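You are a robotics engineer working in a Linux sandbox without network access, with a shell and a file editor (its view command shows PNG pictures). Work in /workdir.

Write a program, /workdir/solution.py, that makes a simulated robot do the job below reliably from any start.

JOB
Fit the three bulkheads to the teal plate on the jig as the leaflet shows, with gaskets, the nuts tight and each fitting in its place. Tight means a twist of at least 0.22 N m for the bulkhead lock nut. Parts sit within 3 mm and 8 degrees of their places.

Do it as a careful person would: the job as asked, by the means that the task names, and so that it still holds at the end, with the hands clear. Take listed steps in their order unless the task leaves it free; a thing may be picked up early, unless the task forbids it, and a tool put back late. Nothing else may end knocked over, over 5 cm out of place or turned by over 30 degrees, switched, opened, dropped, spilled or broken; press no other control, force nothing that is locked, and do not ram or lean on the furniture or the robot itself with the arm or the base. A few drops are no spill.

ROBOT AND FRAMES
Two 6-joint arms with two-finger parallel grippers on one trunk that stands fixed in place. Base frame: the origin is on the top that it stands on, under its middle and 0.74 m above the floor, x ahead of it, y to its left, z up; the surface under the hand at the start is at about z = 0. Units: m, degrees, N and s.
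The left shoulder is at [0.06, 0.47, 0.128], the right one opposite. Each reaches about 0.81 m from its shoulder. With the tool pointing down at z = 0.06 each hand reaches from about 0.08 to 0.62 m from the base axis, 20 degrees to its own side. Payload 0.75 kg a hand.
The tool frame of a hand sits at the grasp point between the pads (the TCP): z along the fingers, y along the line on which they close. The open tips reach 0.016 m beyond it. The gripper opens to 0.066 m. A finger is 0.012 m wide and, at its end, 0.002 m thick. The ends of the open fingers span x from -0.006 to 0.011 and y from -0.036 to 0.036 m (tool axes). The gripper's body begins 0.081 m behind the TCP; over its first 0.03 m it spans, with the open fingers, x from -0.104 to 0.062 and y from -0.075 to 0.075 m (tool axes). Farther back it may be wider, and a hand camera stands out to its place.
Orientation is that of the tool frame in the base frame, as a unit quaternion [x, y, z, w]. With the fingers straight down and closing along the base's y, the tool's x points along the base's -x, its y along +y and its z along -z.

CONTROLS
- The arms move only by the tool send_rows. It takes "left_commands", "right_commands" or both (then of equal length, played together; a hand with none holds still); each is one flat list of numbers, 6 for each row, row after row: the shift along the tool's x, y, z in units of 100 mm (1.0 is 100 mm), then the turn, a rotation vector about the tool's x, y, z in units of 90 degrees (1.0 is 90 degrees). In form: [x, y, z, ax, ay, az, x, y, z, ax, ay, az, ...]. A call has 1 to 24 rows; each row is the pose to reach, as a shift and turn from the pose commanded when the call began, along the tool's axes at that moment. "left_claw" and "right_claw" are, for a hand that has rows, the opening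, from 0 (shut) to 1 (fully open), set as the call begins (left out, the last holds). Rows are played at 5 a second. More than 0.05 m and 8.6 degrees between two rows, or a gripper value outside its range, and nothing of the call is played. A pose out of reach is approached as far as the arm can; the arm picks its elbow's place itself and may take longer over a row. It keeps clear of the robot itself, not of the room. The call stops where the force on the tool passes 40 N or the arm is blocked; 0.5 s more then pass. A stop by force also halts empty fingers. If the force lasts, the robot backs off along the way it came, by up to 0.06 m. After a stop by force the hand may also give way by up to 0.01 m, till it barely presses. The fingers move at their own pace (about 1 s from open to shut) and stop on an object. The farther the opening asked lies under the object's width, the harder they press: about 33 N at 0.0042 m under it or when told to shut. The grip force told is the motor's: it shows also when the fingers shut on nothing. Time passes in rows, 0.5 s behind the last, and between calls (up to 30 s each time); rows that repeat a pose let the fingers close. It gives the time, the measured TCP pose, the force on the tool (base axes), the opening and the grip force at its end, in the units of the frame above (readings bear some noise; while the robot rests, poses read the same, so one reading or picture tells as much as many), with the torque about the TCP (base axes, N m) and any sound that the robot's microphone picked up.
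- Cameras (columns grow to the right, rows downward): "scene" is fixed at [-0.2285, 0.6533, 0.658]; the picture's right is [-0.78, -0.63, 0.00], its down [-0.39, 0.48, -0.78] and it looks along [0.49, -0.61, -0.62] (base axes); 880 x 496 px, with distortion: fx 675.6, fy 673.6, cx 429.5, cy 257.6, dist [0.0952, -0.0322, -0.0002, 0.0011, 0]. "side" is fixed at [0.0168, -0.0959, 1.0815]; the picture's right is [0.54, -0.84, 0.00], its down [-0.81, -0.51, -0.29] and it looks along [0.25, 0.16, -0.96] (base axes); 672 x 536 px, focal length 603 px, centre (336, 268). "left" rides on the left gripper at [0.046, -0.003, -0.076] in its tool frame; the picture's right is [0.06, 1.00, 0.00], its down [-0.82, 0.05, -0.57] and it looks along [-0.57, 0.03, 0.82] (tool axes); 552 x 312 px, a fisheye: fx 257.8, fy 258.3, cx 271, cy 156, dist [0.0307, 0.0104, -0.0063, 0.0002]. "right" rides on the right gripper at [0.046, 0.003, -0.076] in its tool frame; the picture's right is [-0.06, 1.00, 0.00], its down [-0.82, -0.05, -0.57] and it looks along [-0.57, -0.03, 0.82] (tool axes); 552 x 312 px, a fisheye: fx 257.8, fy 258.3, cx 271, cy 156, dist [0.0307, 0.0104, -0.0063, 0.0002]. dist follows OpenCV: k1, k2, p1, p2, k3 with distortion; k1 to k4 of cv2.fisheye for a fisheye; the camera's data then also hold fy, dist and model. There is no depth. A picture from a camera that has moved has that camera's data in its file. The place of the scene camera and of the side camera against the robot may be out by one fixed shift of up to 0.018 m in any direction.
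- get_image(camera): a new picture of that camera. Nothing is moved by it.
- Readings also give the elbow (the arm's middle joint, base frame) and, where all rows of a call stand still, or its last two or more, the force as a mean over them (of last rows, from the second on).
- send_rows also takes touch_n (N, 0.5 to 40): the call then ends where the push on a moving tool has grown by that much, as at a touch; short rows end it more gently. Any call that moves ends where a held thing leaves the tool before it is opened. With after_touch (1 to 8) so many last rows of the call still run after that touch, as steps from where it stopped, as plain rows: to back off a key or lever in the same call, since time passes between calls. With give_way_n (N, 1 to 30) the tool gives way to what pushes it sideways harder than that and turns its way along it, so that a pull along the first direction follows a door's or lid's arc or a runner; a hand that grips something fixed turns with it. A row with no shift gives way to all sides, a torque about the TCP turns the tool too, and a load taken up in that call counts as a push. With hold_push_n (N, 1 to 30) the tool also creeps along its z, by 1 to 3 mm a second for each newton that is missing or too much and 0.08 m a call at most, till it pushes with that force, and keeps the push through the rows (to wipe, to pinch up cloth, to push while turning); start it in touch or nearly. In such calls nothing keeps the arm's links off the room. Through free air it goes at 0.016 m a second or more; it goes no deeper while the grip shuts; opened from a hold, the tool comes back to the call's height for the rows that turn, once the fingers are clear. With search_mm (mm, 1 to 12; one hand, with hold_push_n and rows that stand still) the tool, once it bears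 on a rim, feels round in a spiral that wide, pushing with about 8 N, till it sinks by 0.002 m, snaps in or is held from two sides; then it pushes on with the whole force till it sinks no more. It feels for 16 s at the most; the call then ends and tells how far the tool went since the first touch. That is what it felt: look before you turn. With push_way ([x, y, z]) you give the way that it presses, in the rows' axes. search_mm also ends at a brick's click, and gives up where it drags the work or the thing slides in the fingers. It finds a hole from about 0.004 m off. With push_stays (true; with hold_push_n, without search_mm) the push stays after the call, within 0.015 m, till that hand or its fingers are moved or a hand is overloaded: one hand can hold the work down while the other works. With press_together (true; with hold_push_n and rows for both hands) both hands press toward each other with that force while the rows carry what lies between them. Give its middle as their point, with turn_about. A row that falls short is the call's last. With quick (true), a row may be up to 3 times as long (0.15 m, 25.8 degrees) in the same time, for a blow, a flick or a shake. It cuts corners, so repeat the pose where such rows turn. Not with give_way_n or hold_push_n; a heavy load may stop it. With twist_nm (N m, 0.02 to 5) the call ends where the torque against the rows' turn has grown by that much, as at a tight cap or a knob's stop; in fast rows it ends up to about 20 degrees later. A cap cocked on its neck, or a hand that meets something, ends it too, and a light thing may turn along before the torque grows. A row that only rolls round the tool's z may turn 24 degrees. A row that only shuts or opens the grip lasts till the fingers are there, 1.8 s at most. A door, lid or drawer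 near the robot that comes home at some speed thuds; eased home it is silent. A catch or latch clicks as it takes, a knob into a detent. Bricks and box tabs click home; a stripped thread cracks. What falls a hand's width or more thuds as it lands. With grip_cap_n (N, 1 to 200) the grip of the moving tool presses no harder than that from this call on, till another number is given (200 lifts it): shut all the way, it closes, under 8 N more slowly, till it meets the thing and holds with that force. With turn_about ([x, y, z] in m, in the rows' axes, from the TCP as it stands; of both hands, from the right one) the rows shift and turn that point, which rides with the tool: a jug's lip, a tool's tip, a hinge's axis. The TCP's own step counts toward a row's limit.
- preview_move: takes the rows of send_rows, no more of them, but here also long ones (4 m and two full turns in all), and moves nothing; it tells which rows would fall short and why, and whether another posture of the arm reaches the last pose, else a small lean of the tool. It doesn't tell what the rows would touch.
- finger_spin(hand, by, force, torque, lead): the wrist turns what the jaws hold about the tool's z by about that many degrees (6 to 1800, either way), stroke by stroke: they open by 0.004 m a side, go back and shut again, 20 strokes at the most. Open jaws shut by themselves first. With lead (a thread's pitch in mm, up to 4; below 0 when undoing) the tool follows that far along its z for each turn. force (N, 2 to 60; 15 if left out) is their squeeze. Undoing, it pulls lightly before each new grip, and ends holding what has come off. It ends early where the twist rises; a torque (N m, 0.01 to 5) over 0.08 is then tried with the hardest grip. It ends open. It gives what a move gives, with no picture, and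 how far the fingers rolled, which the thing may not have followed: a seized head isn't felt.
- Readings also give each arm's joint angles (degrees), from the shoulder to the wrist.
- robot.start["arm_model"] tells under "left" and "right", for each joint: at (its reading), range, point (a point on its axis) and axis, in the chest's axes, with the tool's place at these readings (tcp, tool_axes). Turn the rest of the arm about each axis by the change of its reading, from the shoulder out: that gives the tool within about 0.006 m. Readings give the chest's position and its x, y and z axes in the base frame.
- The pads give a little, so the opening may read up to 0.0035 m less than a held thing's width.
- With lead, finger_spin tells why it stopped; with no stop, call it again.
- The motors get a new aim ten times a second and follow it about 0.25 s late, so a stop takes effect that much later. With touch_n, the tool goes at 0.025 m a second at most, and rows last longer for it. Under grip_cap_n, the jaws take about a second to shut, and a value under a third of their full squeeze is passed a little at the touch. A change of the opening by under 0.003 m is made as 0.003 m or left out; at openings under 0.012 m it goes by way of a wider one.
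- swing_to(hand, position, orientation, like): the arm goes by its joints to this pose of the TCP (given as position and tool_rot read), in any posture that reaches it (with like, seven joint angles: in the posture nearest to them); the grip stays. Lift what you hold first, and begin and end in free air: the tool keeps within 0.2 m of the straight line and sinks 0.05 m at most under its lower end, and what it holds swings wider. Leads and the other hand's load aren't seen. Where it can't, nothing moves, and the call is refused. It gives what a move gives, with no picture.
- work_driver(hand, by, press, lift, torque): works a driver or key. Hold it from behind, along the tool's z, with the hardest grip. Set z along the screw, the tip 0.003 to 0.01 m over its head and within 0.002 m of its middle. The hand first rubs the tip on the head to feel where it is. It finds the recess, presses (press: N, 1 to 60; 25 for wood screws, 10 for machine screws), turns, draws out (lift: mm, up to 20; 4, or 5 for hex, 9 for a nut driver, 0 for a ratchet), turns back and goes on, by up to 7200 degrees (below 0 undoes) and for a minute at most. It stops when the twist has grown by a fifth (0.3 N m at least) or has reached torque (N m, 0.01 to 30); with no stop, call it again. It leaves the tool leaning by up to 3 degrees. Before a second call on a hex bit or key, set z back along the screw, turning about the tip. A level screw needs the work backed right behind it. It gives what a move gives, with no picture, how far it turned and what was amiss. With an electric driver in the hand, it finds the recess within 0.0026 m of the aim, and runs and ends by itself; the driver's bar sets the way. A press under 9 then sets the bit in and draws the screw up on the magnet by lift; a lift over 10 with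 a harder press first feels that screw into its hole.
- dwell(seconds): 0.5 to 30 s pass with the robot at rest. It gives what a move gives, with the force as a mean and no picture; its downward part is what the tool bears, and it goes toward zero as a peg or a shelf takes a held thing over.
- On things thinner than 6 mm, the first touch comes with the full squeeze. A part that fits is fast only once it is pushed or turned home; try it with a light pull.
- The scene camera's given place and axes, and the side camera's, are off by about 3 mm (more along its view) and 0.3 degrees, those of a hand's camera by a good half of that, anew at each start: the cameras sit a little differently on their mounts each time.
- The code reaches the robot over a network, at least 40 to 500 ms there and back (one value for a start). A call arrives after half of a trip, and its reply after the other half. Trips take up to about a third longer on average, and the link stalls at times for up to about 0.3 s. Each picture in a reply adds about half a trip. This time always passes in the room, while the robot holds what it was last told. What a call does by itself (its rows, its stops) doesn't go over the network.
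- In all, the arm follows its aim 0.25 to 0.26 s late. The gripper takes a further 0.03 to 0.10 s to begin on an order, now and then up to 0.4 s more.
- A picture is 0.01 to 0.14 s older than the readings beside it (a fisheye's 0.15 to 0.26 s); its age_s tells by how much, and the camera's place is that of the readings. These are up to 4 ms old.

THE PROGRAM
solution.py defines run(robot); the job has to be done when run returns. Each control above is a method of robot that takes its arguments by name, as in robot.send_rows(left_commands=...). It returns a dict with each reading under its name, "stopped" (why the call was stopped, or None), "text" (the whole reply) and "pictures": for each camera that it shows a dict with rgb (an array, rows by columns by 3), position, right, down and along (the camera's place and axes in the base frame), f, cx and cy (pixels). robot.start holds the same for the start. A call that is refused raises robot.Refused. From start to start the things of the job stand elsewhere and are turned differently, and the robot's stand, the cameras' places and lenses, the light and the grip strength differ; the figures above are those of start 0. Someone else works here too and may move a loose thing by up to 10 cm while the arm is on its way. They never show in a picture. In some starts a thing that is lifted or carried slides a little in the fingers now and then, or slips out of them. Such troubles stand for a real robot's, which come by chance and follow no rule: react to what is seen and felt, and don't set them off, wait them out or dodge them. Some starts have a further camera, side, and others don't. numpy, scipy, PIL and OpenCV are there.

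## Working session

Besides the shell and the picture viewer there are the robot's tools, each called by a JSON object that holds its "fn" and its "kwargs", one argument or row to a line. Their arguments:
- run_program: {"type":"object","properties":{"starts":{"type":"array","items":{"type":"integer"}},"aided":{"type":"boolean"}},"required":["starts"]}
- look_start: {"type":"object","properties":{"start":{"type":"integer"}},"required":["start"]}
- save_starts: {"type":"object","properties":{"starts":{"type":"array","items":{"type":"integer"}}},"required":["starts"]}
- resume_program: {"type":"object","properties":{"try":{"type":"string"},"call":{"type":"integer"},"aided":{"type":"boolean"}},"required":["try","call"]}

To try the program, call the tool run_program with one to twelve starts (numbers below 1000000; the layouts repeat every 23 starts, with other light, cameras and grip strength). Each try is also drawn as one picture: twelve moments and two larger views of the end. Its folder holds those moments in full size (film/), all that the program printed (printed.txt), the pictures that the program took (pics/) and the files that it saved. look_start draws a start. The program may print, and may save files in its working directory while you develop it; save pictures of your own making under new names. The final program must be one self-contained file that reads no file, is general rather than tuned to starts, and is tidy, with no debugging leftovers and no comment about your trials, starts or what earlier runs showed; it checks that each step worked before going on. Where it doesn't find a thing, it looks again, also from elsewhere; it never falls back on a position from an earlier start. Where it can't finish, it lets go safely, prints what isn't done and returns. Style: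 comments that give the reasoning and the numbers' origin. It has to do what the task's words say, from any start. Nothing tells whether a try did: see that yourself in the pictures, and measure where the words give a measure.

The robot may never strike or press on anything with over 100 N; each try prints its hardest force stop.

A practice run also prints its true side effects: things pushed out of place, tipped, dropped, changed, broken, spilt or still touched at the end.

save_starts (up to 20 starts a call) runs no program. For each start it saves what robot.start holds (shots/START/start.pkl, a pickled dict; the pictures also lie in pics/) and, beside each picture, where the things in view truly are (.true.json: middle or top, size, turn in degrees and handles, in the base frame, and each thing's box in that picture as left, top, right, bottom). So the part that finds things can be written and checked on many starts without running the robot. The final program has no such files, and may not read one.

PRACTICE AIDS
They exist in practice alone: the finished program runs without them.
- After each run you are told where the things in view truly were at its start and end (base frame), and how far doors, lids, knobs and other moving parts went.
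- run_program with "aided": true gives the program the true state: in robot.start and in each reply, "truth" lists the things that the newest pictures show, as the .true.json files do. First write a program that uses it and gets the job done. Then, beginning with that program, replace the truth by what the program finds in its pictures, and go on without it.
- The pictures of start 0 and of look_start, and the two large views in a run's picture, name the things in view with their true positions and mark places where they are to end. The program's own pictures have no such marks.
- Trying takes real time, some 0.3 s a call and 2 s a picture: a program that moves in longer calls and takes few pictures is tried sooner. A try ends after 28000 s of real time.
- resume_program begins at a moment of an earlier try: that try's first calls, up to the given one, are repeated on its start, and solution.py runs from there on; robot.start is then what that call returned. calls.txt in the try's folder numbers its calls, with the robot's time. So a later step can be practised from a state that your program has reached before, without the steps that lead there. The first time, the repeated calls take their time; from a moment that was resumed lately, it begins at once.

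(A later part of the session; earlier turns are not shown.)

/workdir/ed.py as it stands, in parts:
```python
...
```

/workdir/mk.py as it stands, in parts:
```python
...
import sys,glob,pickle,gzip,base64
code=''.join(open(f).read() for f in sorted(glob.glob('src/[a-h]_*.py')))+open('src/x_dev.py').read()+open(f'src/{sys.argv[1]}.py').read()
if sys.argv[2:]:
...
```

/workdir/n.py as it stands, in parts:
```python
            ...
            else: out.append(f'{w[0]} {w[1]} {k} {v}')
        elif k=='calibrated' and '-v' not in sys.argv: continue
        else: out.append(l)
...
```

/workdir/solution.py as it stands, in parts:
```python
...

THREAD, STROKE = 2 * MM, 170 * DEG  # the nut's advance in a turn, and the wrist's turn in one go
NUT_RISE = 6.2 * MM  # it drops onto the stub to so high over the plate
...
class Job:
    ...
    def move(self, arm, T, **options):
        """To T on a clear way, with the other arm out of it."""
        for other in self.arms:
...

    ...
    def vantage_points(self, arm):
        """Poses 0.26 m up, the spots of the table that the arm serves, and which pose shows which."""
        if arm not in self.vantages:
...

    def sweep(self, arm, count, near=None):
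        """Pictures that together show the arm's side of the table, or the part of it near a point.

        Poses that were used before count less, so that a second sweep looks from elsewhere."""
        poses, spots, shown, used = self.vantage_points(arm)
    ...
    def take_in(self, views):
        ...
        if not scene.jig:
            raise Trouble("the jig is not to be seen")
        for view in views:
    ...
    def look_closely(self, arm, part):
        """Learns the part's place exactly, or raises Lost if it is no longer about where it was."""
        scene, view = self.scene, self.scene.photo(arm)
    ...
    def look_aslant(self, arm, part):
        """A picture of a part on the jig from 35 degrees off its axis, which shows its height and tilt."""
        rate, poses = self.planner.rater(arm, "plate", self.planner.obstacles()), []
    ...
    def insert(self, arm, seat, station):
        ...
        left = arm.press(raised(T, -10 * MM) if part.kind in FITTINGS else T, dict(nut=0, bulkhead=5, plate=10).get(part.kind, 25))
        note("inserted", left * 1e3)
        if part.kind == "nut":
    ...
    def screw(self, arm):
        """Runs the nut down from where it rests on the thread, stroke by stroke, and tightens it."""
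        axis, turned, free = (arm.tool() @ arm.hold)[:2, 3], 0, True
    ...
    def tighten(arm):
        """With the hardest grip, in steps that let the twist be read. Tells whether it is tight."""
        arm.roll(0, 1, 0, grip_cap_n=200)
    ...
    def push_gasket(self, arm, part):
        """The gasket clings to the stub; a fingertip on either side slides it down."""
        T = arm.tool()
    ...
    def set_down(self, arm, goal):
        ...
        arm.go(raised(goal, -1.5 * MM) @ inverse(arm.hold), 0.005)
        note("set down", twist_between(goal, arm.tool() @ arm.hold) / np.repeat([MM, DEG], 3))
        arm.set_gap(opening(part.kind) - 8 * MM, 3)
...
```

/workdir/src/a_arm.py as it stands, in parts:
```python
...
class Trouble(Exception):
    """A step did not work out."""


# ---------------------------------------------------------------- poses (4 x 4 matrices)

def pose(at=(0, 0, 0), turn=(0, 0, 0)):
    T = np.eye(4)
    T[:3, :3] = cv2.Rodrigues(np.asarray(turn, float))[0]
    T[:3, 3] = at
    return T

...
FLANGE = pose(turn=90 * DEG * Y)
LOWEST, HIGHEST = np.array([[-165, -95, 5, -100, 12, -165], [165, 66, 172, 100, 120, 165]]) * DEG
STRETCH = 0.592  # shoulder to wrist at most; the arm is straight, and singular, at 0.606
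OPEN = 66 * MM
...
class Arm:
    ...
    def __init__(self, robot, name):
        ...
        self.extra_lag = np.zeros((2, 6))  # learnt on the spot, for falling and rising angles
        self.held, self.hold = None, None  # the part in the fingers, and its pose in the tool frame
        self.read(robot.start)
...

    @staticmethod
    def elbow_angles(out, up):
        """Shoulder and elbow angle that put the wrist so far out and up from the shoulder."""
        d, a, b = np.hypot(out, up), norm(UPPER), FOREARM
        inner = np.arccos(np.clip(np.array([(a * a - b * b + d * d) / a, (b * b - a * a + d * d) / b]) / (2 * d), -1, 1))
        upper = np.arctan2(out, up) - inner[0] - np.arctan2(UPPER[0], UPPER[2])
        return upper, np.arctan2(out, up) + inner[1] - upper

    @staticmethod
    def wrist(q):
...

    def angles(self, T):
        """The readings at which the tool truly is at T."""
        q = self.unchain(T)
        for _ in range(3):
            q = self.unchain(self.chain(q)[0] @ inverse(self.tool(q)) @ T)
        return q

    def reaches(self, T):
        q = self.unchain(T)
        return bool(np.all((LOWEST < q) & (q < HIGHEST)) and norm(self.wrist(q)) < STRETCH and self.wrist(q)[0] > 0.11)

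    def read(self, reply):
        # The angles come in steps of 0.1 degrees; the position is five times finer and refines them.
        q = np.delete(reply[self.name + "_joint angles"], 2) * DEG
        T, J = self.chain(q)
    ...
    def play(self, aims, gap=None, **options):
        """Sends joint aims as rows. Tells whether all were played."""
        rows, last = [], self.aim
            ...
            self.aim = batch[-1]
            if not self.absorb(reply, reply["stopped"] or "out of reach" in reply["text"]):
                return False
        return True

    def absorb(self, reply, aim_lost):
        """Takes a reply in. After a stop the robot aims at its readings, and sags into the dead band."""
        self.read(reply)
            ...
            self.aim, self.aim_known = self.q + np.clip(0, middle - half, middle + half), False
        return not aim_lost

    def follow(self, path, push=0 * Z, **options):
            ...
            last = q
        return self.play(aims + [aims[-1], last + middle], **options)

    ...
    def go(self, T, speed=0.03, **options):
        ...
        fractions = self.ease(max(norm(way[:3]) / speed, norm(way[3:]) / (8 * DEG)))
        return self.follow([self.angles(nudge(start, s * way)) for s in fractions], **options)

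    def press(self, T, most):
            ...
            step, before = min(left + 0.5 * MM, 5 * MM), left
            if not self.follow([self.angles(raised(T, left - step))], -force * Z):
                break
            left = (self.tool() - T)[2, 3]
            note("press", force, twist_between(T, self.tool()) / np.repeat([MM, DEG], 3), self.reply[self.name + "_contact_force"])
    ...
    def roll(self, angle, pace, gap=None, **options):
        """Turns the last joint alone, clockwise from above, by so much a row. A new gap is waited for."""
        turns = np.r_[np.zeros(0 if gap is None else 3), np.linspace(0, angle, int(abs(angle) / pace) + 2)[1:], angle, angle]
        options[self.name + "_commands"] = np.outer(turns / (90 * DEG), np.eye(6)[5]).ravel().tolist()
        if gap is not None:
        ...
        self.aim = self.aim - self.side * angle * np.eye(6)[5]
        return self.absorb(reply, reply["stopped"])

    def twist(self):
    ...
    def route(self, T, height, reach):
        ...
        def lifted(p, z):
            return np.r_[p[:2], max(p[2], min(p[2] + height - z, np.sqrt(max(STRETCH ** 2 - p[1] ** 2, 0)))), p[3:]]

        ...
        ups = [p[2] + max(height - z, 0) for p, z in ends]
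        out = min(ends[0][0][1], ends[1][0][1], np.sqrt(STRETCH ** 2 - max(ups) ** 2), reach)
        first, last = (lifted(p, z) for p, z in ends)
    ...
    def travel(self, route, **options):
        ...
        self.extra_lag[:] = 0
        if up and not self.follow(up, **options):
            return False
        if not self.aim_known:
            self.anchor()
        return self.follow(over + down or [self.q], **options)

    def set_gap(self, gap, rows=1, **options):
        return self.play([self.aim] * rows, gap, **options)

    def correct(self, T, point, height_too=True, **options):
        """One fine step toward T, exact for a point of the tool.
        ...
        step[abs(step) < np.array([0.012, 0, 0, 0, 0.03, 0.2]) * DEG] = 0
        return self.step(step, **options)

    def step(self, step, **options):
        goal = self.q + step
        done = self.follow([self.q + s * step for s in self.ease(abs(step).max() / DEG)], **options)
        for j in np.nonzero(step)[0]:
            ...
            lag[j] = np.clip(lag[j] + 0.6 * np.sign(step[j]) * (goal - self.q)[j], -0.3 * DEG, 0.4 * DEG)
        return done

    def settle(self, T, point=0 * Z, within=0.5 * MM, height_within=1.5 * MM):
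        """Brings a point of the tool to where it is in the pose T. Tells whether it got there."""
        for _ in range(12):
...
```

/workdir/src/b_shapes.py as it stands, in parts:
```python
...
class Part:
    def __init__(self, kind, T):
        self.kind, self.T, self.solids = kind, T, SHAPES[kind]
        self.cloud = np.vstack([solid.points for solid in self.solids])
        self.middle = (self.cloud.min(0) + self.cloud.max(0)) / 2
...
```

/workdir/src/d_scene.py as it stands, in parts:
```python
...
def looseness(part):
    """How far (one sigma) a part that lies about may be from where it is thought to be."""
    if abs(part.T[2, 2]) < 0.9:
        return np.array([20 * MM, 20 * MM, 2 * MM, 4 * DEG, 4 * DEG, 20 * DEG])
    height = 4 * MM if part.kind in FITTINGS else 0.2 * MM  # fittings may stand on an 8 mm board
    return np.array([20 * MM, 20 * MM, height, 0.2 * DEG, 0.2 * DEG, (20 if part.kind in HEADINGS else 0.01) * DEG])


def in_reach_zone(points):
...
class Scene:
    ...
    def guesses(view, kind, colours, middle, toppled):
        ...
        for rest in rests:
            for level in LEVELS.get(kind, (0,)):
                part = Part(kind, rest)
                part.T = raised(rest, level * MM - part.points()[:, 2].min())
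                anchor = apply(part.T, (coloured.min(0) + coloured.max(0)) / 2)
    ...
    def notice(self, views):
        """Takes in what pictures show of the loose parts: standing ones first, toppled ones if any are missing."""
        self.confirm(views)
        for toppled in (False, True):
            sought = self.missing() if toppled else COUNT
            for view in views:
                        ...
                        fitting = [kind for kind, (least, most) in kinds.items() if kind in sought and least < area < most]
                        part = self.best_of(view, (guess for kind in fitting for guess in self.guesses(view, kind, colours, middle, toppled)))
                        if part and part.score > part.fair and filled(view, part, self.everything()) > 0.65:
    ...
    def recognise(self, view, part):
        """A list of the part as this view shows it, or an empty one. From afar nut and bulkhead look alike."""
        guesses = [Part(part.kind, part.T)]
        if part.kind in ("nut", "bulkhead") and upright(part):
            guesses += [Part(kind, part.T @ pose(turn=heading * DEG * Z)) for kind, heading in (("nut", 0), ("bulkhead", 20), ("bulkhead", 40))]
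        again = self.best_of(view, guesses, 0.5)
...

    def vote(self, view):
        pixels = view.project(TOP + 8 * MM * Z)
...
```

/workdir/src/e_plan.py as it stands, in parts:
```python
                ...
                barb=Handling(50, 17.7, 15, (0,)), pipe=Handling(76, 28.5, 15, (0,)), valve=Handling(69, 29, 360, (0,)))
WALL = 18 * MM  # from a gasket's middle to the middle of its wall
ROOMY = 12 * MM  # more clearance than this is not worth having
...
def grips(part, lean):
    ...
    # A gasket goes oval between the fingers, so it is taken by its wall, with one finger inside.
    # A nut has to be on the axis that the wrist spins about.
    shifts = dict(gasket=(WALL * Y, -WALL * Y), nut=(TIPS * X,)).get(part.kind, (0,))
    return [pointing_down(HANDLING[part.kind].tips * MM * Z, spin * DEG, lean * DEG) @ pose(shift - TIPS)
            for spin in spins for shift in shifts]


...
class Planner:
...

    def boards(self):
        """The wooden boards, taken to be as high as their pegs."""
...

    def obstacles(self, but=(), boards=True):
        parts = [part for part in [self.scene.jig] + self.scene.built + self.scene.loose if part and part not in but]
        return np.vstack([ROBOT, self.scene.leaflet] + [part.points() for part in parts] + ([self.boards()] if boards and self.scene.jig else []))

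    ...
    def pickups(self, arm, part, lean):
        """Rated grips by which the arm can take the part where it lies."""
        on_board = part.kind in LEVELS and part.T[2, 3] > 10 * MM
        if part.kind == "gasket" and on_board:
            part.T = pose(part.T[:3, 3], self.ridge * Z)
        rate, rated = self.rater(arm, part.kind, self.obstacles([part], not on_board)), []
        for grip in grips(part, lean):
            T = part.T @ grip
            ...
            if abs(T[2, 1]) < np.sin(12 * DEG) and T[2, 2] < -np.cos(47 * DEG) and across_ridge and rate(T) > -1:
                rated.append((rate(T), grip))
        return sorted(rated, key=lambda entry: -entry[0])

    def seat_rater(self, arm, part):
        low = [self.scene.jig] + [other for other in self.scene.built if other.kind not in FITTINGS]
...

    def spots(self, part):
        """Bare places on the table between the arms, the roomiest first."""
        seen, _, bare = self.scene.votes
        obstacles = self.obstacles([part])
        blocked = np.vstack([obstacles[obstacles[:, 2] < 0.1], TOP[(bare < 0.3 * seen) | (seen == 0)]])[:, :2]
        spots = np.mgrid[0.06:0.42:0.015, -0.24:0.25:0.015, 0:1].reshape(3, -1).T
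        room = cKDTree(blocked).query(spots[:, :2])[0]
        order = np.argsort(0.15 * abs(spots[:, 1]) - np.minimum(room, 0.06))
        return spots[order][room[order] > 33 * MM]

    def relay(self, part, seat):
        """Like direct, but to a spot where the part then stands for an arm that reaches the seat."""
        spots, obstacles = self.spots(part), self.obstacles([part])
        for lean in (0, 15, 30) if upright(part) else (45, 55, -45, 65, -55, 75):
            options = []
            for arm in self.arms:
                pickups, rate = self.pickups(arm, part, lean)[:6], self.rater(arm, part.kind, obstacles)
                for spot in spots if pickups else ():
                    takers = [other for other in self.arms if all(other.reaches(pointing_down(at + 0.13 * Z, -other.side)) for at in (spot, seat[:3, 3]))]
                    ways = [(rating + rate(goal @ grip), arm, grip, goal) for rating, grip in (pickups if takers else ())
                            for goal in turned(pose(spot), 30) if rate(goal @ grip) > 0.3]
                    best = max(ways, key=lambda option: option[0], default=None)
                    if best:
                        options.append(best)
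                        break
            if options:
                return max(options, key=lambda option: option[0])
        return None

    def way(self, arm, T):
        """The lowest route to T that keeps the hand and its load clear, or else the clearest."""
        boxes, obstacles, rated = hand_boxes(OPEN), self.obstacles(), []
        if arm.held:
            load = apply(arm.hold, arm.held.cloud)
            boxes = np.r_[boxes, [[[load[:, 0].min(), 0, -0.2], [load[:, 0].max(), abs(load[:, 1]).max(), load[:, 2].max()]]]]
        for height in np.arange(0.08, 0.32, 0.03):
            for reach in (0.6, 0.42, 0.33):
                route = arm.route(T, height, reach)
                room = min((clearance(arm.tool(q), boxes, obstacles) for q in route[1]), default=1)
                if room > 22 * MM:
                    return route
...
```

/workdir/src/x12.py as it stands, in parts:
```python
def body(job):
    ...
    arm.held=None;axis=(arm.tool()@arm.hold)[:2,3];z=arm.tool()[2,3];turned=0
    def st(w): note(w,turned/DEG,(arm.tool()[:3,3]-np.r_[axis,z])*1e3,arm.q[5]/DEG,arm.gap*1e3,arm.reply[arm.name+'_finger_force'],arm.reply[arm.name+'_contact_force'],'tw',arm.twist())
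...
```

View /workdir/v/a.png

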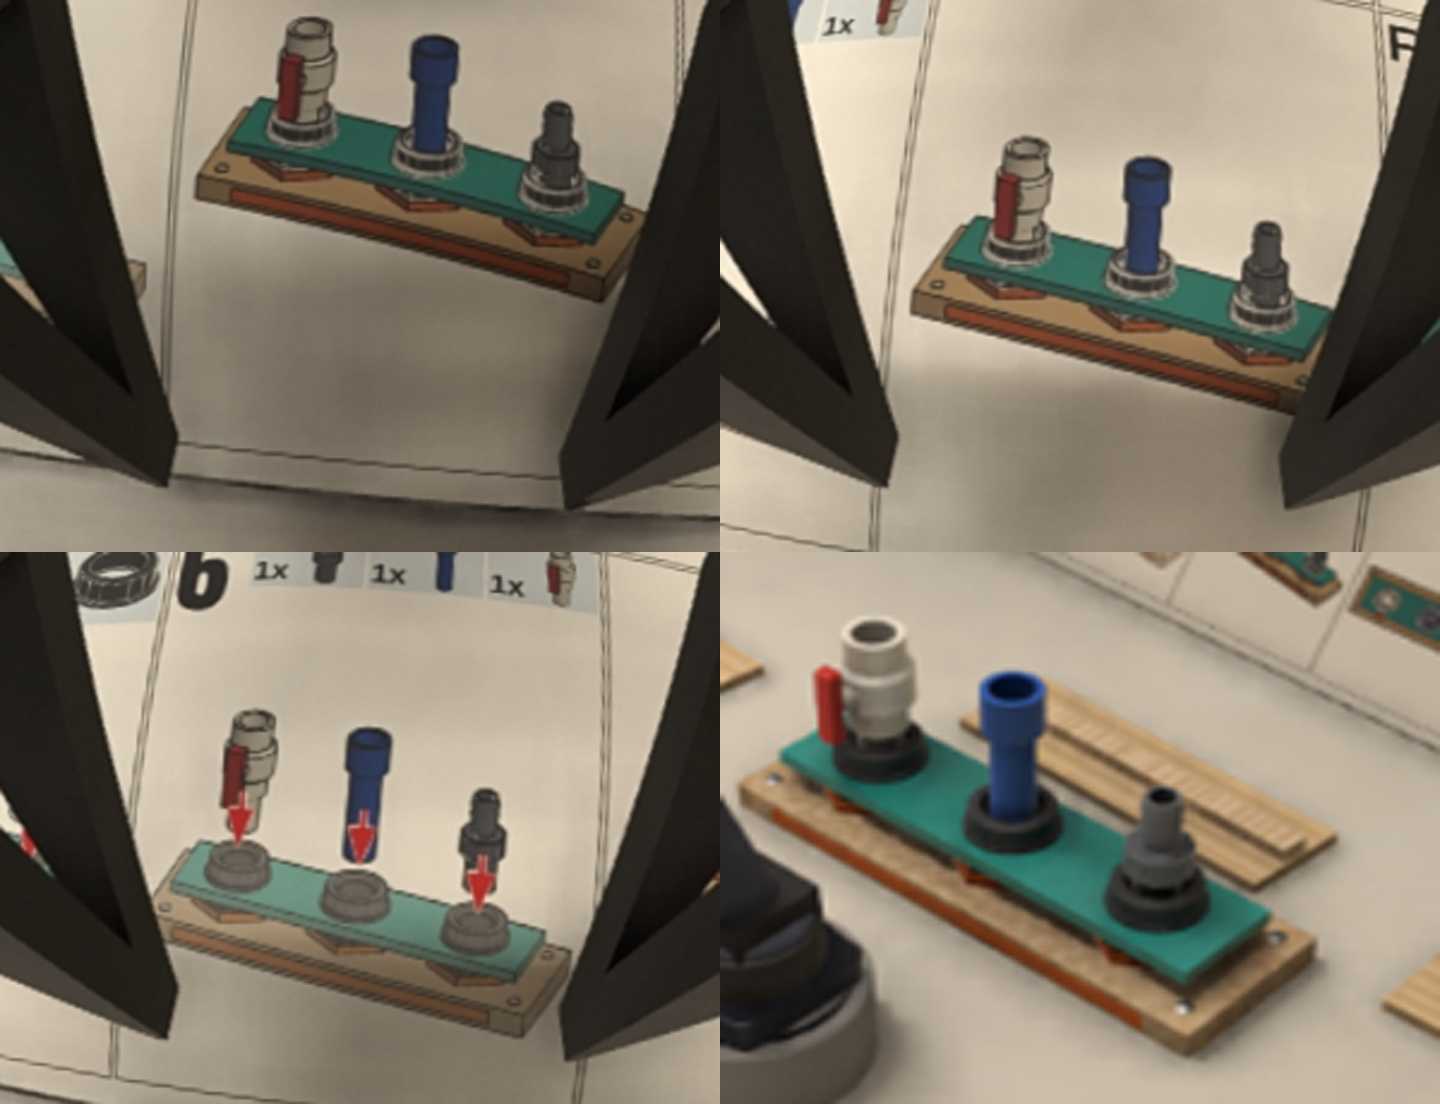

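```bash
cd /workdir && cat lay.py | head -20; ls shots | wc -l; cat > t13.py <<'E'
import pickle,numpy as np,cv2
from lay import things
ims=[]
for st in range(40):
    L=[t for t in things(st) if 'leaflet' in t['name']]
    if not L or (st>=23 and any(k==st-23 for k,_ in ims)): continue
    S=pickle.load(open(f'shots/{st}/start.pkl','rb'));c=np.array(L[0]['centre']);a=np.radians(L[0].get('turn',L[0].get('yaw'))+90)
    R=np.array([[np.cos(a),-np.sin(a),0],[np.sin(a),np.cos(a),0],[0,0,1]]);best=None
    u,w=np.meshgrid(np.linspace(.11,-.22,260),np.linspace(.5,0,110))
    P=np.stack([.16*w-.0965,u,.265*w],-1)@R.T+c*[1,1,0]
    for n,p in S['pictures'].items():
        if n not in('scene','side'): continue
        q=(P-p['position'])@np.c_[p['right'],p['down'],p['along']];xy=q[...,:2]/q[...,2:];r2=(xy**2).sum(-1,keepdims=True)
        d=p.get('dist',[0,0]);px=(xy*(1+d[0]*r2+d[1]*r2**2)*p['f']+[p['cx'],p['cy']]).astype(np.float32)
        im=cv2.remap(p['rgb'][...,::-1].copy(),px[...,0],px[...,1],cv2.INTER_CUBIC);s=(im.sum(2)>300).mean()*np.sqrt(cv2.contourArea(np.array([px[0,0],px[0,-1],px[-1,-1],px[-1,0]])))
        if best is None or s>best[0]: best=s,im
    im=best[1];cv2.putText(im,str(st),(2,12),0,.45,(0,0,255),1);ims.append((st,im))
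I=[i for _,i in ims];I+=[I[0]*0]*(-len(I)%5);print(len(ims))
cv2.imwrite('v/a.png',np.vstack([np.hstack(I[i:i+5]) for i in range(0,len(I),5)]))
E
python t13.py
```

```text
import json,glob,pickle,numpy as np
def things(s):
    T={}
    for f in glob.glob(f'shots/{s}/pics/*.true.json'):
        for t in json.load(open(f))['things']:
            T[(t['name'],tuple(t['centre']))]=t
    return sorted(T.values(),key=lambda t:(t['name'],-t['centre'][1]))
if __name__=='__main__':
  for s in range(26):
    d=pickle.load(open(f'shots/{s}/start.pkl','rb'))
    print('START',s,d['left_position'],d['right_position'],d['chest position'],'scene',d['pictures']['scene']['position'],d['pictures']['scene']['rgb'].shape,'side',d['pictures'].get('side',{}).get('position'), d['pictures']['left']['rgb'].shape,d['pictures']['left']['f'])
    print('   ',' | '.join(f"{t['name'].replace('bulkhead ','')[:8]} {t['centre'][0]:.3f},{t['centre'][1]:.3f},{t['yaw']:.0f}" for t in things(s) if t['name']!='bulkhead gasket' and t['name']!='plate rest'))
  S={}
  for s in range(40):
    for t in things(s): S.setdefault(t['name'],set()).add((tuple(t['size']),tuple(t['foot_top_z']),t['tilt']))
  for k,v in S.items(): print(k,v)
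40
18
```

View /workdir/v/a.png

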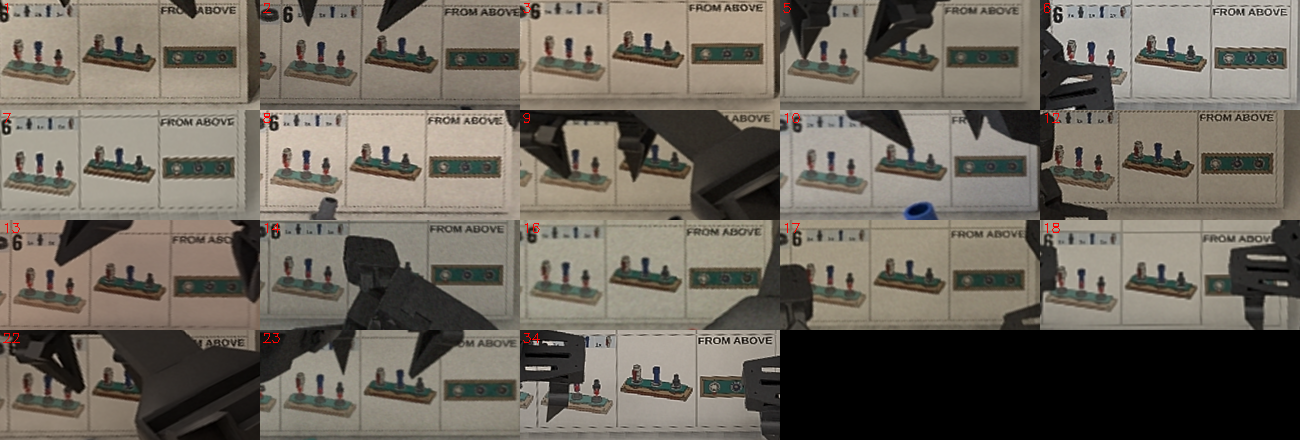

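```bash
cd /workdir && grep placed runs/014*/notes.txt | cut -c1-80; python - <<'E'
import re,subprocess
idx=[re.search(r' p(\d+) ',l).group(1) for l in open('/workdir/runs/014_start1/notes.txt') if 'placed bulk' in l]
subprocess.run(f'python show.py 014 {idx[1]},{idx[2]} 3 2 160,20,390,200 r; cp v/a.png v/b.png',shell=True)
E
cat > t14.py <<'E'
from show import *
start,log,views=load('019');ck=pickle.load(open('runs/019_start1/ck127.pkl','rb'));start={**start,'pictures':ck['pictures']};ims=[]
for i in (13,20):
    v,parts=view_of(start,log,views[i]);parts[0].solids=parts[0].solids+[Solid('black',18,18.1,hexagon(46,x)) for x in STATIONS]
    ims.append(draw(v,parts,scale=3,text=False)[60:600,480:1170])
cv2.imwrite('v/a.png',np.vstack([cv2.imread('v/b.png')[:540,:1380],np.hstack(ims)]))
E
python t14.py
```

```text
#68 p24 placed bulkhead 0.71 [-2.0 3.5 10.5 -6.8 -4.5 0.4]
#93 p31 placed bulkhead 0.82 [0.0 3.2 7.1 -6.7 0.4 -0.9]
#127 p39 placed bulkhead 0.88 [-0.0 2.7 6.3 -5.6 0.2 1.1]
#165 p48 placed gasket 0.10 [0.6 0.9 -0.8 0.5 0.8 0.1]
#200 p55 placed gasket 0.18 [1.4 1.1 -2.7 5.7 1.9 0.2]
#222 p61 placed gasket 0.09 [0.9 0.5 1.1 0.2 -3.0 -0.1]
```

View /workdir/v/a.png

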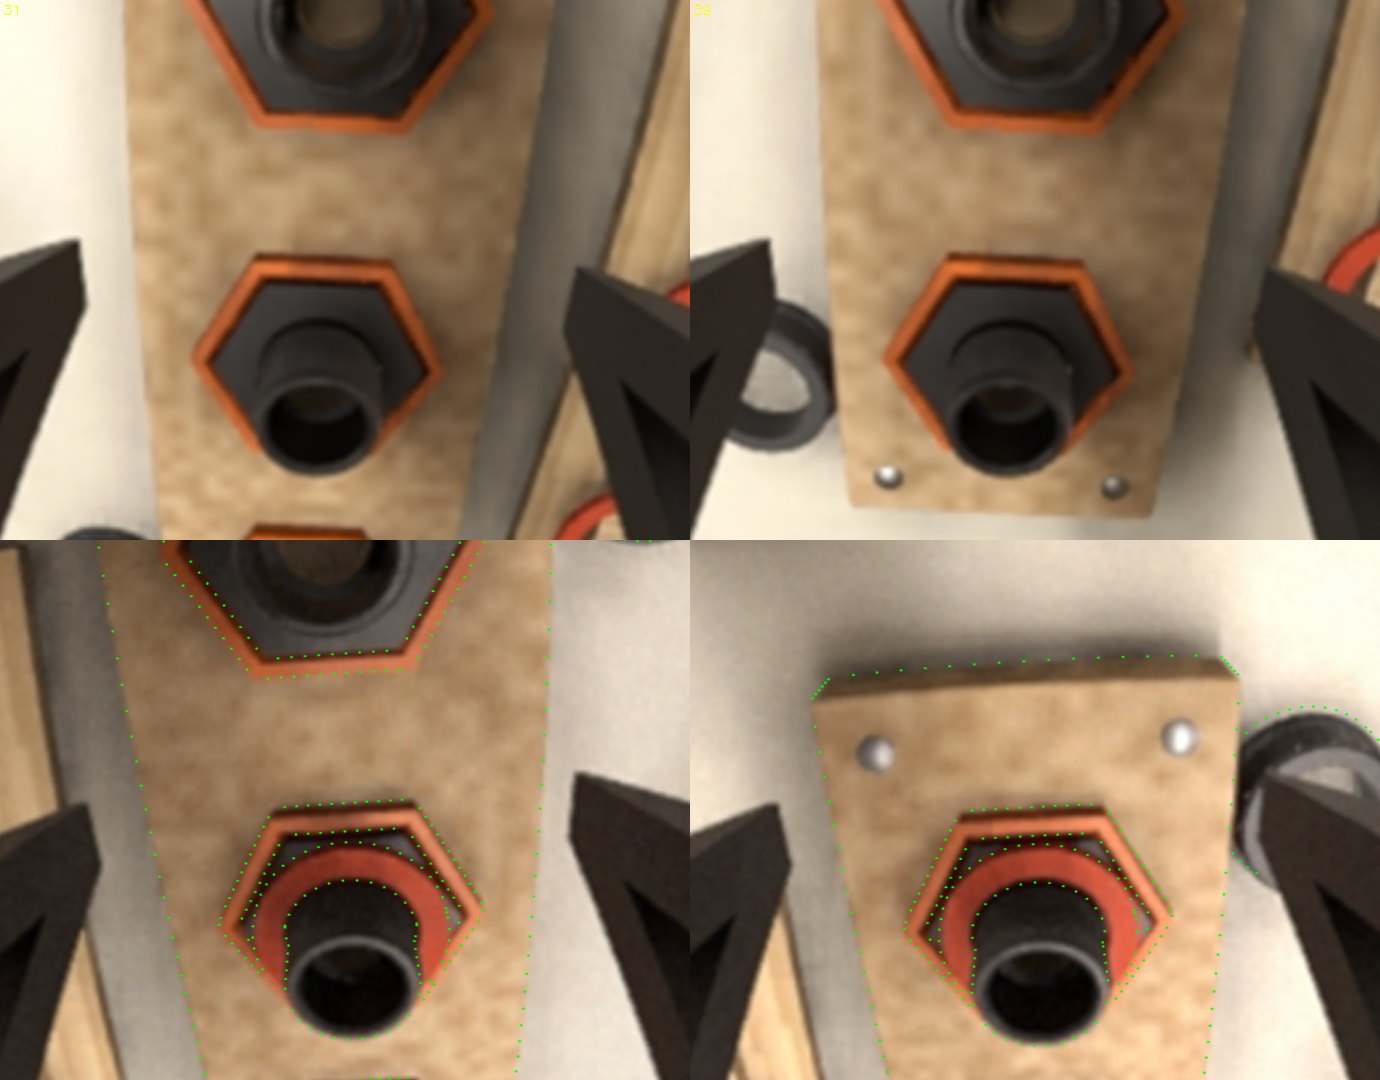

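```bash
cd /workdir && cp -r src src_bak1 && python - <<'E'
from ed import *
sub('a_arm.py',
'''    """A step did not work out."""
''','''    """A step did not work out."""


class Lost(Trouble):
    """A part is no longer where it was, on the table or in the fingers."""

    def __init__(self, part):
        super().__init__(f"lost sight or hold of a {part.kind}")
        self.part = part
''',
"STRETCH = 0.592  #","STRETCH = 0.6  #",
'''    def reaches(self, T):
        q = self.unchain(T)
        return bool(np.all((LOWEST < q) & (q < HIGHEST)) and norm(self.wrist(q)) < STRETCH and self.wrist(q)[0] > 0.11)
''','''    def reaches(self, T):
        """An empty hand keeps some reach to spare, as a part never sits in it quite as planned."""
        q = self.angles(T, 1)
        spare = 0 if self.held else 1
        return bool(np.all((LOWEST + 3 * DEG * spare < q) & (q < HIGHEST - 3 * DEG * spare))
                    and norm(self.wrist(q)) < STRETCH - 6 * MM * spare and self.wrist(q)[0] > 0.11)
''',
"def angles(self, T):","def angles(self, T, rounds=3):","for _ in range(3):\n            q = self.unchain(self.chain","for _ in range(rounds):\n            q = self.unchain(self.chain",
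"[[-165, -95, 5, -100, 12, -165], [165, 66, 172, 100, 120, 165]]","[[-167, -97, 5, -101, 10, -167], [167, 68, 174, 101, 122, 167]]",
'''"""Sends joint aims as rows. Tells whether all were played."""''','''"""Sends joint aims as rows."""''',
'''            if not self.absorb(reply, reply["stopped"] or "out of reach" in reply["text"]):
                return False
        return True
''','''            stopped = reply["stopped"] or "out of reach" in reply["text"]
            self.absorb(reply, stopped)
            if self.held and ("left the tool" in reply["text"] or self.gap < self.grip_gap - 4 * MM):
                part, self.held = self.held, None
                part.T = self.tool() @ self.hold
                raise Lost(part)
            if stopped:
                raise Trouble(f"the {self.name} arm was stopped")
''',
"        return not aim_lost\n","",
"self.held, self.hold = None, None  # the part in the fingers, and its pose in the tool frame","self.held, self.hold, self.grip_gap = None, None, 0  # the part in the fingers, its pose in the tool frame, the gap",
"        return self.play(aims + [aims[-1], last + middle], **options)","        self.play(aims + [aims[-1], last + middle], **options)",
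"        return self.follow([self.angles(nudge(start","        self.follow([self.angles(nudge(start",
'''            if not self.follow([self.angles(raised(T, left - step))], -force * Z):
                break
''','''            self.follow([self.angles(raised(T, left - step))], -force * Z)
''',
'''        return self.absorb(reply, reply["stopped"])''','''        self.absorb(reply, reply["stopped"])
        return not reply["stopped"]''',
'''A new gap is waited for."""''','''A new gap is waited for.

        Tells whether it got through without a stop."""''',
'''        if up and not self.follow(up, **options):
            return False
''','''        if up:
            self.follow(up, **options)
''',
"        return self.follow(over + down","        self.follow(over + down",
"        return self.play([self.aim] * rows","        self.play([self.aim] * rows",
"        return self.step(step, **options)","        self.step(step)",
"def correct(self, T, point, height_too=True, **options):","def correct(self, T, point, height_too):",
"def step(self, step, **options):","def step(self, step):",
"        done = self.follow([self.q + s * step for s in self.ease(abs(step).max() / DEG)], **options)","        self.follow([self.q + s * step for s in self.ease(abs(step).max() / DEG)])",
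"        return done\n","",
"min(p[2] + height - z, np.sqrt(max(STRETCH ** 2 - p[1] ** 2, 0)))","min(p[2] + height - z, np.sqrt(max(0.594 ** 2 - p[1] ** 2, 0)))",
"np.sqrt(STRETCH ** 2 - max(ups) ** 2)","np.sqrt(0.594 ** 2 - max(ups) ** 2)",
'''        """Brings a point of the tool to where it is in the pose T. Tells whether it got there."""''','''        """Brings a point of the tool to where it is in the pose T, as near as a dozen steps get it."""''',
'''            else:
                return True
        return False
''','''            else:
                return
''')
sub('d_scene.py',
'''    if abs(part.T[2, 2]) < 0.9:
        return np.array([20 * MM, 20 * MM, 2 * MM, 4 * DEG, 4 * DEG, 20 * DEG])
    height = 4 * MM if part.kind in FITTINGS else 0.2 * MM  # fittings may stand on an 8 mm board
    return np.array([20 * MM, 20 * MM, height, 0.2 * DEG, 0.2 * DEG, (20 if part.kind in HEADINGS else 0.01) * DEG])
''','''    if abs(part.T[2, 2]) < 0.9:
        return np.array([20 * MM, 20 * MM, (5 if part.perched else 2) * MM, 4 * DEG, 4 * DEG, 20 * DEG])
    height = 5 if part.perched or part.kind in FITTINGS else 0.2  # fittings may stand on an 8 mm board
    tilt = 4 if part.perched else 0.2
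    return np.array([20 * MM, 20 * MM, height * MM, tilt * DEG, tilt * DEG, (20 if part.kind in HEADINGS else 0.01) * DEG])
''',
'''    @staticmethod
    def guesses(view, kind, colours, middle, toppled):
        """The part in each of its resting poses, with its coloured piece at the blob's middle."""
        if toppled:
            rests = [pose(turn=heading * DEG * Z) @ pose(turn=tilt * DEG * Y) @ pose(turn=spin * DEG * Z)
                     for tilt, spin in TOPPLED.get(kind, ()) for heading in range(0, 360 if tilt < 180 else 1, 20)]
        else:
            rests = [pose(turn=heading * DEG * Z) for heading in HEADINGS.get(kind, (0,))]
''','''    def guesses(self, view, kind, colours, middle, fallen):
        """The part in each of its resting poses, with its coloured piece at the blob's middle.

        A fallen one may have toppled, and may have landed on the work or on a board."""
        rests, levels = [pose(turn=heading * DEG * Z) for heading in HEADINGS.get(kind, (0,))], LEVELS.get(kind, (0,))
        if fallen:
            rests += [pose(turn=heading * DEG * Z) @ pose(turn=tilt * DEG * Y) @ pose(turn=spin * DEG * Z)
                      for tilt, spin in TOPPLED.get(kind, ()) for heading in range(0, 360 if tilt < 180 else 1, 20)]
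            spot = view.at_height(middle, 0.03)[0]
            if (abs(apply(inverse(self.jig.T), spot))[:2] < [0.16, 0.065]).all():
                levels += (19, 28, 38, 50)
            elif norm((self.boards() - spot)[:, :2]).min(initial=FAR) < 25 * MM:
                levels += (8, 16)
''',
'''            for level in LEVELS.get(kind, (0,)):
                part = Part(kind, rest)
''','''            for level in levels:
                part = Part(kind, rest, level not in LEVELS.get(kind, (0,)))
''',
"standing ones first, toppled ones if any are missing","standing ones first, fallen ones if any are missing",
'''        for toppled in (False, True):
            sought = self.missing() if toppled else COUNT''','''        for fallen in (False, True):
            sought = self.missing() if fallen else COUNT''',
"colours, middle, toppled)))","colours, middle, fallen)))",
"guesses = [Part(part.kind, part.T)]","guesses = [Part(part.kind, part.T, part.perched)]",
"[Part(kind, part.T @ pose(turn=heading * DEG * Z)) for kind","[Part(kind, part.T @ pose(turn=heading * DEG * Z), part.perched)\n                        for kind",
'''    def vote(self, view):''','''    def at_seat(self, view, kind, seat):
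        """The part as the view shows it, in its seat or hung up at some height over it."""
        tries = [Part(kind, raised(self.jig.T @ seat, lift * MM), True) for lift in (0, 6, 12, 18, 24)]
        for k, part in enumerate(tries):
            self.trial(view, part, 9 if k else 4, np.array([MM, MM, 2 * MM, DEG, DEG, 2 * DEG]) * ([2, 2, 1.5, 4, 4, 2] if k else 1))
            part.score *= filled(view, part, self.everything()) > 0.6
        note("at seat", np.array([part.score for part in tries] + [0.0]) * 10)
        # The tries that are hung up have more freedom to fit, so they have to be clearly better.
        return max(tries, key=lambda part: part.score + 0.2 * (part is tries[0])).seen_in(view)

    def boards(self):
        """Points on the wooden boards, which are taken to be as high as their pegs."""
        seen, wood, _ = self.votes
        spots = TOP[(wood > 0.5 * seen) & (seen > 0)]
        return spots[(abs(apply(inverse(self.jig.T), spots)[:, :2]) > [0.15, 0.055]).any(1)] + 28 * MM * Z

    def vote(self, view):''')
sub('b_shapes.py',"""    def __init__(self, kind, T):
        self.kind, self.T, self.solids = kind, T, SHAPES[kind]
""","""    def __init__(self, kind, T, perched=False):
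        self.kind, self.T, self.solids = kind, T, SHAPES[kind]
        self.perched = perched  # it lies on something whose height and slope are not known
""")
between('e_plan.py',"    def boards(self)","    def obstacles(","")
sub('e_plan.py',"[self.boards()] if boards","[self.scene.boards()] if boards",
'''    # A nut has to be on the axis that the wrist spins about.
    shifts = dict(gasket=(WALL * Y, -WALL * Y), nut=(TIPS * X,)).get(part.kind, (0,))
    return [pointing_down(HANDLING[part.kind].tips * MM * Z, spin''','''    # A nut has to be on the axis that the wrist spins about.
    shifts, tips = dict(gasket=(WALL * Y, -WALL * Y), nut=(TIPS * X,)).get(part.kind, (0,)), HANDLING[part.kind].tips
    if not upright(part):  # the fingers cross its axis, nearer to its end, and have to get well past it
        shifts, tips = (6 * MM * Z,), min(tips + 8, part.height / MM - 6)
    return [pointing_down(tips * MM * Z, spin''',
'''        on_board = part.kind in LEVELS and part.T[2, 3] > 10 * MM
''','''        on_board = part.kind in LEVELS and part.T[2, 3] > 10 * MM and not part.perched
''',
'''        rate, rated = self.rater(arm, part.kind, self.obstacles([part], not on_board)), []
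''','''        rate, rated = self.rater(arm, part.kind, self.obstacles([part], not on_board and not part.perched)), []
''')
between('e_plan.py',"    def seat_rater(","    def spots(",'''    def to_seat(self, arm, part, grips, seat):
        """The ways to set the part into its seat with these rated grips."""
        low = [self.scene.jig] + [other for other in self.scene.built if other.kind not in FITTINGS]
        rate, goals = self.rater(arm, part.kind, self.obstacles([part] + low, False)), turned(seat, HANDLING[part.kind].symmetry)
        return [Plan(rating + rate(goal @ grip), arm, grip, goal, True) for rating, grip in grips for goal in goals
                if -grip[2, 2] > np.cos((max(HANDLING[part.kind].leans) + 14) * DEG) and rate(goal @ grip) > -1]

''')
between('e_plan.py',"    def spots(","    def way(",'''    def spots(self, part):
        """Bare places on the table, the roomy ones between the arms first."""
        seen, _, bare = self.scene.votes
        obstacles = self.obstacles([part])
        blocked = np.vstack([obstacles[obstacles[:, 2] < 0.1], TOP[(bare < 0.3 * seen) | (seen == 0)]])[:, :2]
        spots = np.mgrid[0.06:0.42:0.015, -0.42:0.43:0.015, 0:1].reshape(3, -1).T
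        room = cKDTree(blocked).query(spots[:, :2])[0]
        if part.kind == "plate":  # it is put down across the robot, as it lay
            room = np.min([cKDTree(blocked).query(spots[:, :2] + [0, y])[0] for y in np.linspace(-0.1, 0.1, 7)], 0) - 5 * MM
        order = np.argsort(0.15 * abs(spots[:, 1]) - np.minimum(room, 0.06))
        return spots[order][room[order] > 33 * MM]

    def to_spot(self, arm, part, grips, seat=None):
        """The ways to stand the part on the first spot where the hand has room and an arm could take it on to the seat."""
        def serves(other, spot):
            lean = max(HANDLING[part.kind].leans) * DEG / 2
            return all(other.reaches(pointing_down(at + 0.15 * Z, -other.side * 80 * DEG, lean)) for at in (spot, seat[:3, 3]))

        rate = self.rater(arm, part.kind, self.obstacles([part]))
        for spot in self.spots(part) if grips else ():
            if norm((spot - arm.shoulder)[:2]) < 0.75 and (seat is None or any(serves(other, spot) for other in self.arms)):
                goals = turned(pose(spot, 90 * DEG * Z), 180 if part.kind == "plate" else 30)
                plans = [Plan(rating + rate(goal @ grip), arm, grip, goal, False)
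                         for rating, grip in grips[:6] for goal in goals if rate(goal @ grip) > 0.3]
                if plans:
                    return plans
        return []

    def for_loose(self, part, seat):
        """The best plan to take a part to its seat; else to hand it over or stand it up on the table; else None."""
        plans = [plan for arm in self.arms for lean in (HANDLING[part.kind].leans if upright(part) else ())
                 for plan in self.to_seat(arm, part, self.pickups(arm, part, lean), seat)]
        for onward in (seat, None):
            for lean in (0, 15, 30) if upright(part) else (45, 55, -45, 65, -55, 75):
                plans = plans or [plan for arm in self.arms for plan in self.to_spot(arm, part, self.pickups(arm, part, lean), onward)]
        return max(plans, key=lambda plan: plan.rating, default=None)

    def for_held(self, arm, seat, to_seat=True):
        """The same for a part as it sits in the fingers."""
        part, grips = arm.held, [(0, inverse(arm.hold))]
        plans = to_seat and self.to_seat(arm, part, grips, seat) or self.to_spot(arm, part, grips, seat) or self.to_spot(arm, part, grips)
        return max(plans, key=lambda plan: plan.rating, default=None)

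''')
sub('e_plan.py',"rated.append((rate(T), grip))","rated.append((rate(T) - abs(lean) / 50, grip))",
"WALL = 18",'Plan = namedtuple("Plan", "rating arm grip goal seats")  # the tool in the part\'s frame, and the part at its goal\nWALL = 18',
'''        boxes, obstacles, rated = hand_boxes(OPEN), self.obstacles(), []
''','''        # A tall fitting that stands loose may have been moved by 0.1 m since it was last seen.
        tall = [column(*part.T[:2, 3], 0.1, part.height)[::3] for part in self.scene.loose if part.kind in FITTINGS and upright(part)]
        boxes, obstacles, rated = hand_boxes(OPEN), np.vstack([self.obstacles()] + tall), []
''')
sub('x_dev.py',"'score','distance','seat')","'score','distance','seat','perched')","'mount','given_mount','hold')","'mount','given_mount','hold','grip_gap')","setattr(a,k,d[k])","setattr(a,k,d.get(k,0))")
E
cat > src/f_job.py <<'E'


# ---------------------------------------------------------------- the job

# Heights (mm) over the table of each kind's underside: where it first meets its seat, and where it ends.
ENTRY = dict(bulkhead=24, gasket=50, plate=50, nut=50, barb=53, pipe=53, valve=53)
SEATED = dict(bulkhead=18, gasket=26, plate=30, nut=38, barb=32, pipe=32, valve=32)
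THREAD, STROKE = 2 * MM, 170 * DEG  # the nut's advance in a turn, and the wrist's turn in one go
NUT_RISE = 6.2 * MM  # a nut drops onto the stub to so high over the plate
TIGHT = 0.36  # N m as read: the 0.22 asked, 0.05 of the joint's friction, and a margin. The pads roll off at 0.7.
# The leaflet's steps; stations count from the left, and the jig's x points to the right.
STEPS = ([("bulkhead", k) for k in range(3)] + [("gasket", k) for k in range(3)] + [("plate", 1)]
         + [("nut", k) for k in range(3)] + [("barb", 2), ("pipe", 1), ("valve", 0)])


def heading(T):
    return np.arctan2(-T[0, 1], T[1, 1])


class Job:
    def __init__(self, robot):
        self.robot = robot
        self.arms = [Arm(robot, "left"), Arm(robot, "right")]
        self.scene = Scene(robot, self.arms)
        self.planner = Planner(self.scene)
        self.parked, self.vantages = set(), {}
        self.misses = 0  # how often the part in the hand has missed its seat

    # -- getting about

    def move(self, arm, T, **options):
        """To T on a clear way, with the other arm out of it."""
        for other in self.arms:
            if other is not arm:
                self.park(other)
        self.parked.discard(arm)
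        arm.travel(self.planner.way(arm, T), **options)

    def park(self, arm):
        if arm not in self.parked:
            arm.travel(self.planner.way(arm, pointing_down([0.3, 0.5 * arm.side, 0.25], 0)))
            self.parked.add(arm)

    def let_go(self, arm, part):
        """Opens a little and draws the fingers back till they are past the part."""
        arm.held = None
        arm.set_gap(min(arm.gap + 12 * MM, OPEN), 3)
        arm.go(arm.tool() @ pose(-(part.height - HANDLING[part.kind].tips * MM + 12 * MM) * Z), 0.01)

    # -- looking round

    def vantage_points(self, arm):
        """Poses 0.26 m up, the spots of the table that the arm serves, and which pose shows which."""
        if arm not in self.vantages:
            spots = np.mgrid[-0.05:0.52:0.02, -0.02:0.66:0.02, 0:1].reshape(3, -1).T * [1, arm.side, 1]
            spots = spots[in_reach_zone(spots) & (norm((spots - arm.shoulder)[:, :2]) < 0.6)]
            corners = spots[:, None] + np.array([[25, 25, 0], [-25, -25, 0], [-25, 25, 0], [25, -25, 0], [15, 15, 95], [-15, -15, 95]]) * MM
            poses, shown = [], []
            for x, y, turn in np.mgrid[0.02:0.36:0.08, 0.08:0.6:0.08, -150:91:30].reshape(3, -1).T:
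                T = pointing_down([x, y * arm.side, 0.26], turn * arm.side * DEG)
                if arm.reaches(T) and min(np.hypot(x, y), np.hypot(x - 0.06, y - 0.47)) > 0.19 and abs(arm.unchain(T)[5]) < 130 * DEG:
                    arm.sight.T = T @ arm.mount
                    seen = arm.sight.shows(arm.sight.project(corners.reshape(-1, 3))).reshape(len(spots), -1).all(1)
                    poses.append(T)
                    shown.append(seen & (norm(spots - arm.sight.eye) < 0.45))
            self.vantages[arm] = poses, spots, np.array(shown), np.zeros(len(poses))
        return self.vantages[arm]

    def sweep(self, arm, count, near=None):
        """Pictures that together show the arm's side of the table, or the part of it near a point.

        Poses that were used before count less, so that a second sweep looks from elsewhere."""
        poses, spots, shown, used = self.vantage_points(arm)
        wanted = np.ones(len(spots)) if near is None else np.exp(-(norm((spots - near)[:, :2]) / 0.1) ** 2)
        chosen, views = [], []
        for _ in range(count):
            best = np.argmax(shown @ wanted / (1 + used))
            used[best] += 1
            wanted[shown[best]] *= 0.2
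            chosen.append(poses[best])
        while chosen:
            T = chosen.pop(int(np.argmin([abs(arm.angles(T) - arm.q).max() for T in chosen])))
            self.move(arm, T, gap=OPEN)
            views.append(self.scene.photo(arm))
        return views

    def take_in(self, views):
        scene = self.scene
        for view in views:
            if not scene.jig:
                scene.find_jig(view)
        if not scene.jig:
            return
        for view in views:
            scene.place(view)
            scene.calibrate(view)
        for view in views:
            scene.place(view)
            scene.vote(view)
        if not len(scene.leaflet):
            scene.leaflet = find_leaflet(views)[1]
        scene.notice(views)
        note("seen", str(scene.missing()), len(scene.loose))
        on_ridge = np.array([part.T[:2, 3] for part in scene.loose if part.kind == "gasket" and part.T[2, 3] > 10 * MM and not part.perched])
        if len(on_ridge) > 1:
            along = np.linalg.svd(on_ridge - on_ridge.mean(0))[2][0]
            self.planner.ridge = np.arctan2(along[1], along[0])

    def look_for(self, kinds, near=None):
        """Looks ever wider, and from ever other places, until none of these kinds is missing."""
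        for count in ((2, 3) if near is not None else ()) + (9, 9, 9):
            if set(kinds) & set(self.scene.missing()):
                arms = self.arms if count == 9 else [min(self.arms, key=lambda arm: norm(arm.shoulder - near))]
                self.take_in([view for arm in arms for view in self.sweep(arm, count, None if count == 9 else near)])

    def look_closely(self, arm, part):
        """Learns the part's place exactly, or raises Lost if it is no longer about where it was."""
        scene, view = self.scene, self.scene.photo(arm)
        scene.loose.remove(part)
        found = scene.recognise(view, part)
        note("closely", *[(f.kind, round(f.score, 2)) for f in found], *[(f.T - part.T)[:3, 3] * 1e3 for f in found])
        if not found or found[0].kind != part.kind or found[0].score < 0.7 * part.fair:
            scene.notice([view])
            raise Lost(part)
        part.T = found[0].T
        scene.learn(view, [part])
        scene.loose.append(part.seen_in(view))

    def look_aslant(self, arm, part, turn_from=None):
        """A picture of a part on the jig from 35 degrees off its axis, which shows its height and tilt."""
        rate = self.planner.rater(arm, "plate", self.planner.obstacles())
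        poses = [pointing_down(part.centre(), turn * DEG) @ pose([0.05, 0, -0.065 - part.height / 4]) for turn in range(0, 360, 30)]
        poses += [raised(T, 0.04) for T in poses]
        other_side = [0 if turn_from is None else min(norm(twist_between(turn_from, T)[3:]), 1.5) / 2 for T in poses]
        ratings = [rate(T) - norm(twist_between(arm.tool(), T)[3:]) / 10 - 2 * T[2, 3] for T in poses]
        self.move(arm, poses[np.argmax(np.add(ratings, other_side))], gap=OPEN)
        view = self.scene.photo(arm)
        self.scene.calibrate(view)
        return view

    # -- taking and putting down

    def pick(self, arm, part, grip):
        """Comes down in two stages with a look before each, shuts, and checks what it has got."""
        scene, handling = self.scene, HANDLING[part.kind]
        back = (part.height - handling.tips * MM if upright(part) else 25 * MM) + 12 * MM
        self.move(arm, part.T @ grip @ pose(-(back + 0.035) * Z), gap=OPEN)
        self.look_closely(arm, part)
        arm.go(part.T @ grip @ pose(-back * Z), 0.012)
        self.look_closely(arm, part)
        arm.settle(part.T @ grip @ pose(-back * Z), TIPS, 1 * MM, 2.5 * MM)
        if part.kind == "gasket":  # the inner finger has to be in place before it comes down
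            arm.set_gap(opening(part.kind), 2)
        arm.go(part.T @ grip, 0.012, gap=opening(part.kind))
        arm.settle(part.T @ grip, TIPS, 1 * MM, (0.6 if part.kind == "gasket" else 1.2) * MM)
        arm.set_gap(0, 5, grip_cap_n=200)
        note("gripped", part.kind, arm.gap * 1e3, arm.reply[arm.name + "_finger_force"], (inverse(part.T @ grip) @ arm.tool())[:3, 3] * 1e3)
        scene.loose.remove(part)
        if not -4 * MM < arm.gap - handling.width * MM < 2 * MM:  # the pads give by up to 3.5 mm
            arm.set_gap(max(opening(part.kind), min(arm.gap + 10 * MM, OPEN)), 3)
            arm.go(arm.tool() @ pose(-back * Z), 0.01)
            raise Lost(part)
        arm.held, arm.hold, arm.grip_gap, self.misses = part, inverse(arm.tool()) @ part.T, arm.gap, 0
        arm.hold[1, 3] -= apply(arm.hold @ grip, TIPS)[1]  # the pads have centred it
        arm.go(raised(arm.tool(), 0.03), 0.01)  # far enough to clear a peg
        scene.in_hand(scene.photo(arm), True)

    def set_down(self, arm, goal):
        part = arm.held
        self.move(arm, raised(goal, 0.025) @ inverse(arm.hold))
        self.scene.in_hand(self.scene.photo(arm))
        arm.go(raised(goal, 5 * MM) @ inverse(arm.hold), 0.01)
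        left = arm.press(raised(goal, -5 * MM) @ inverse(arm.hold), 0)
        note("set down", left * 1e3 - 5)
        part.T, part.perched, part.score = goal, False, 1.0
        self.scene.loose.append(part)
        self.let_go(arm, part)

    # -- assembling

    def axis(self, kind, seat):
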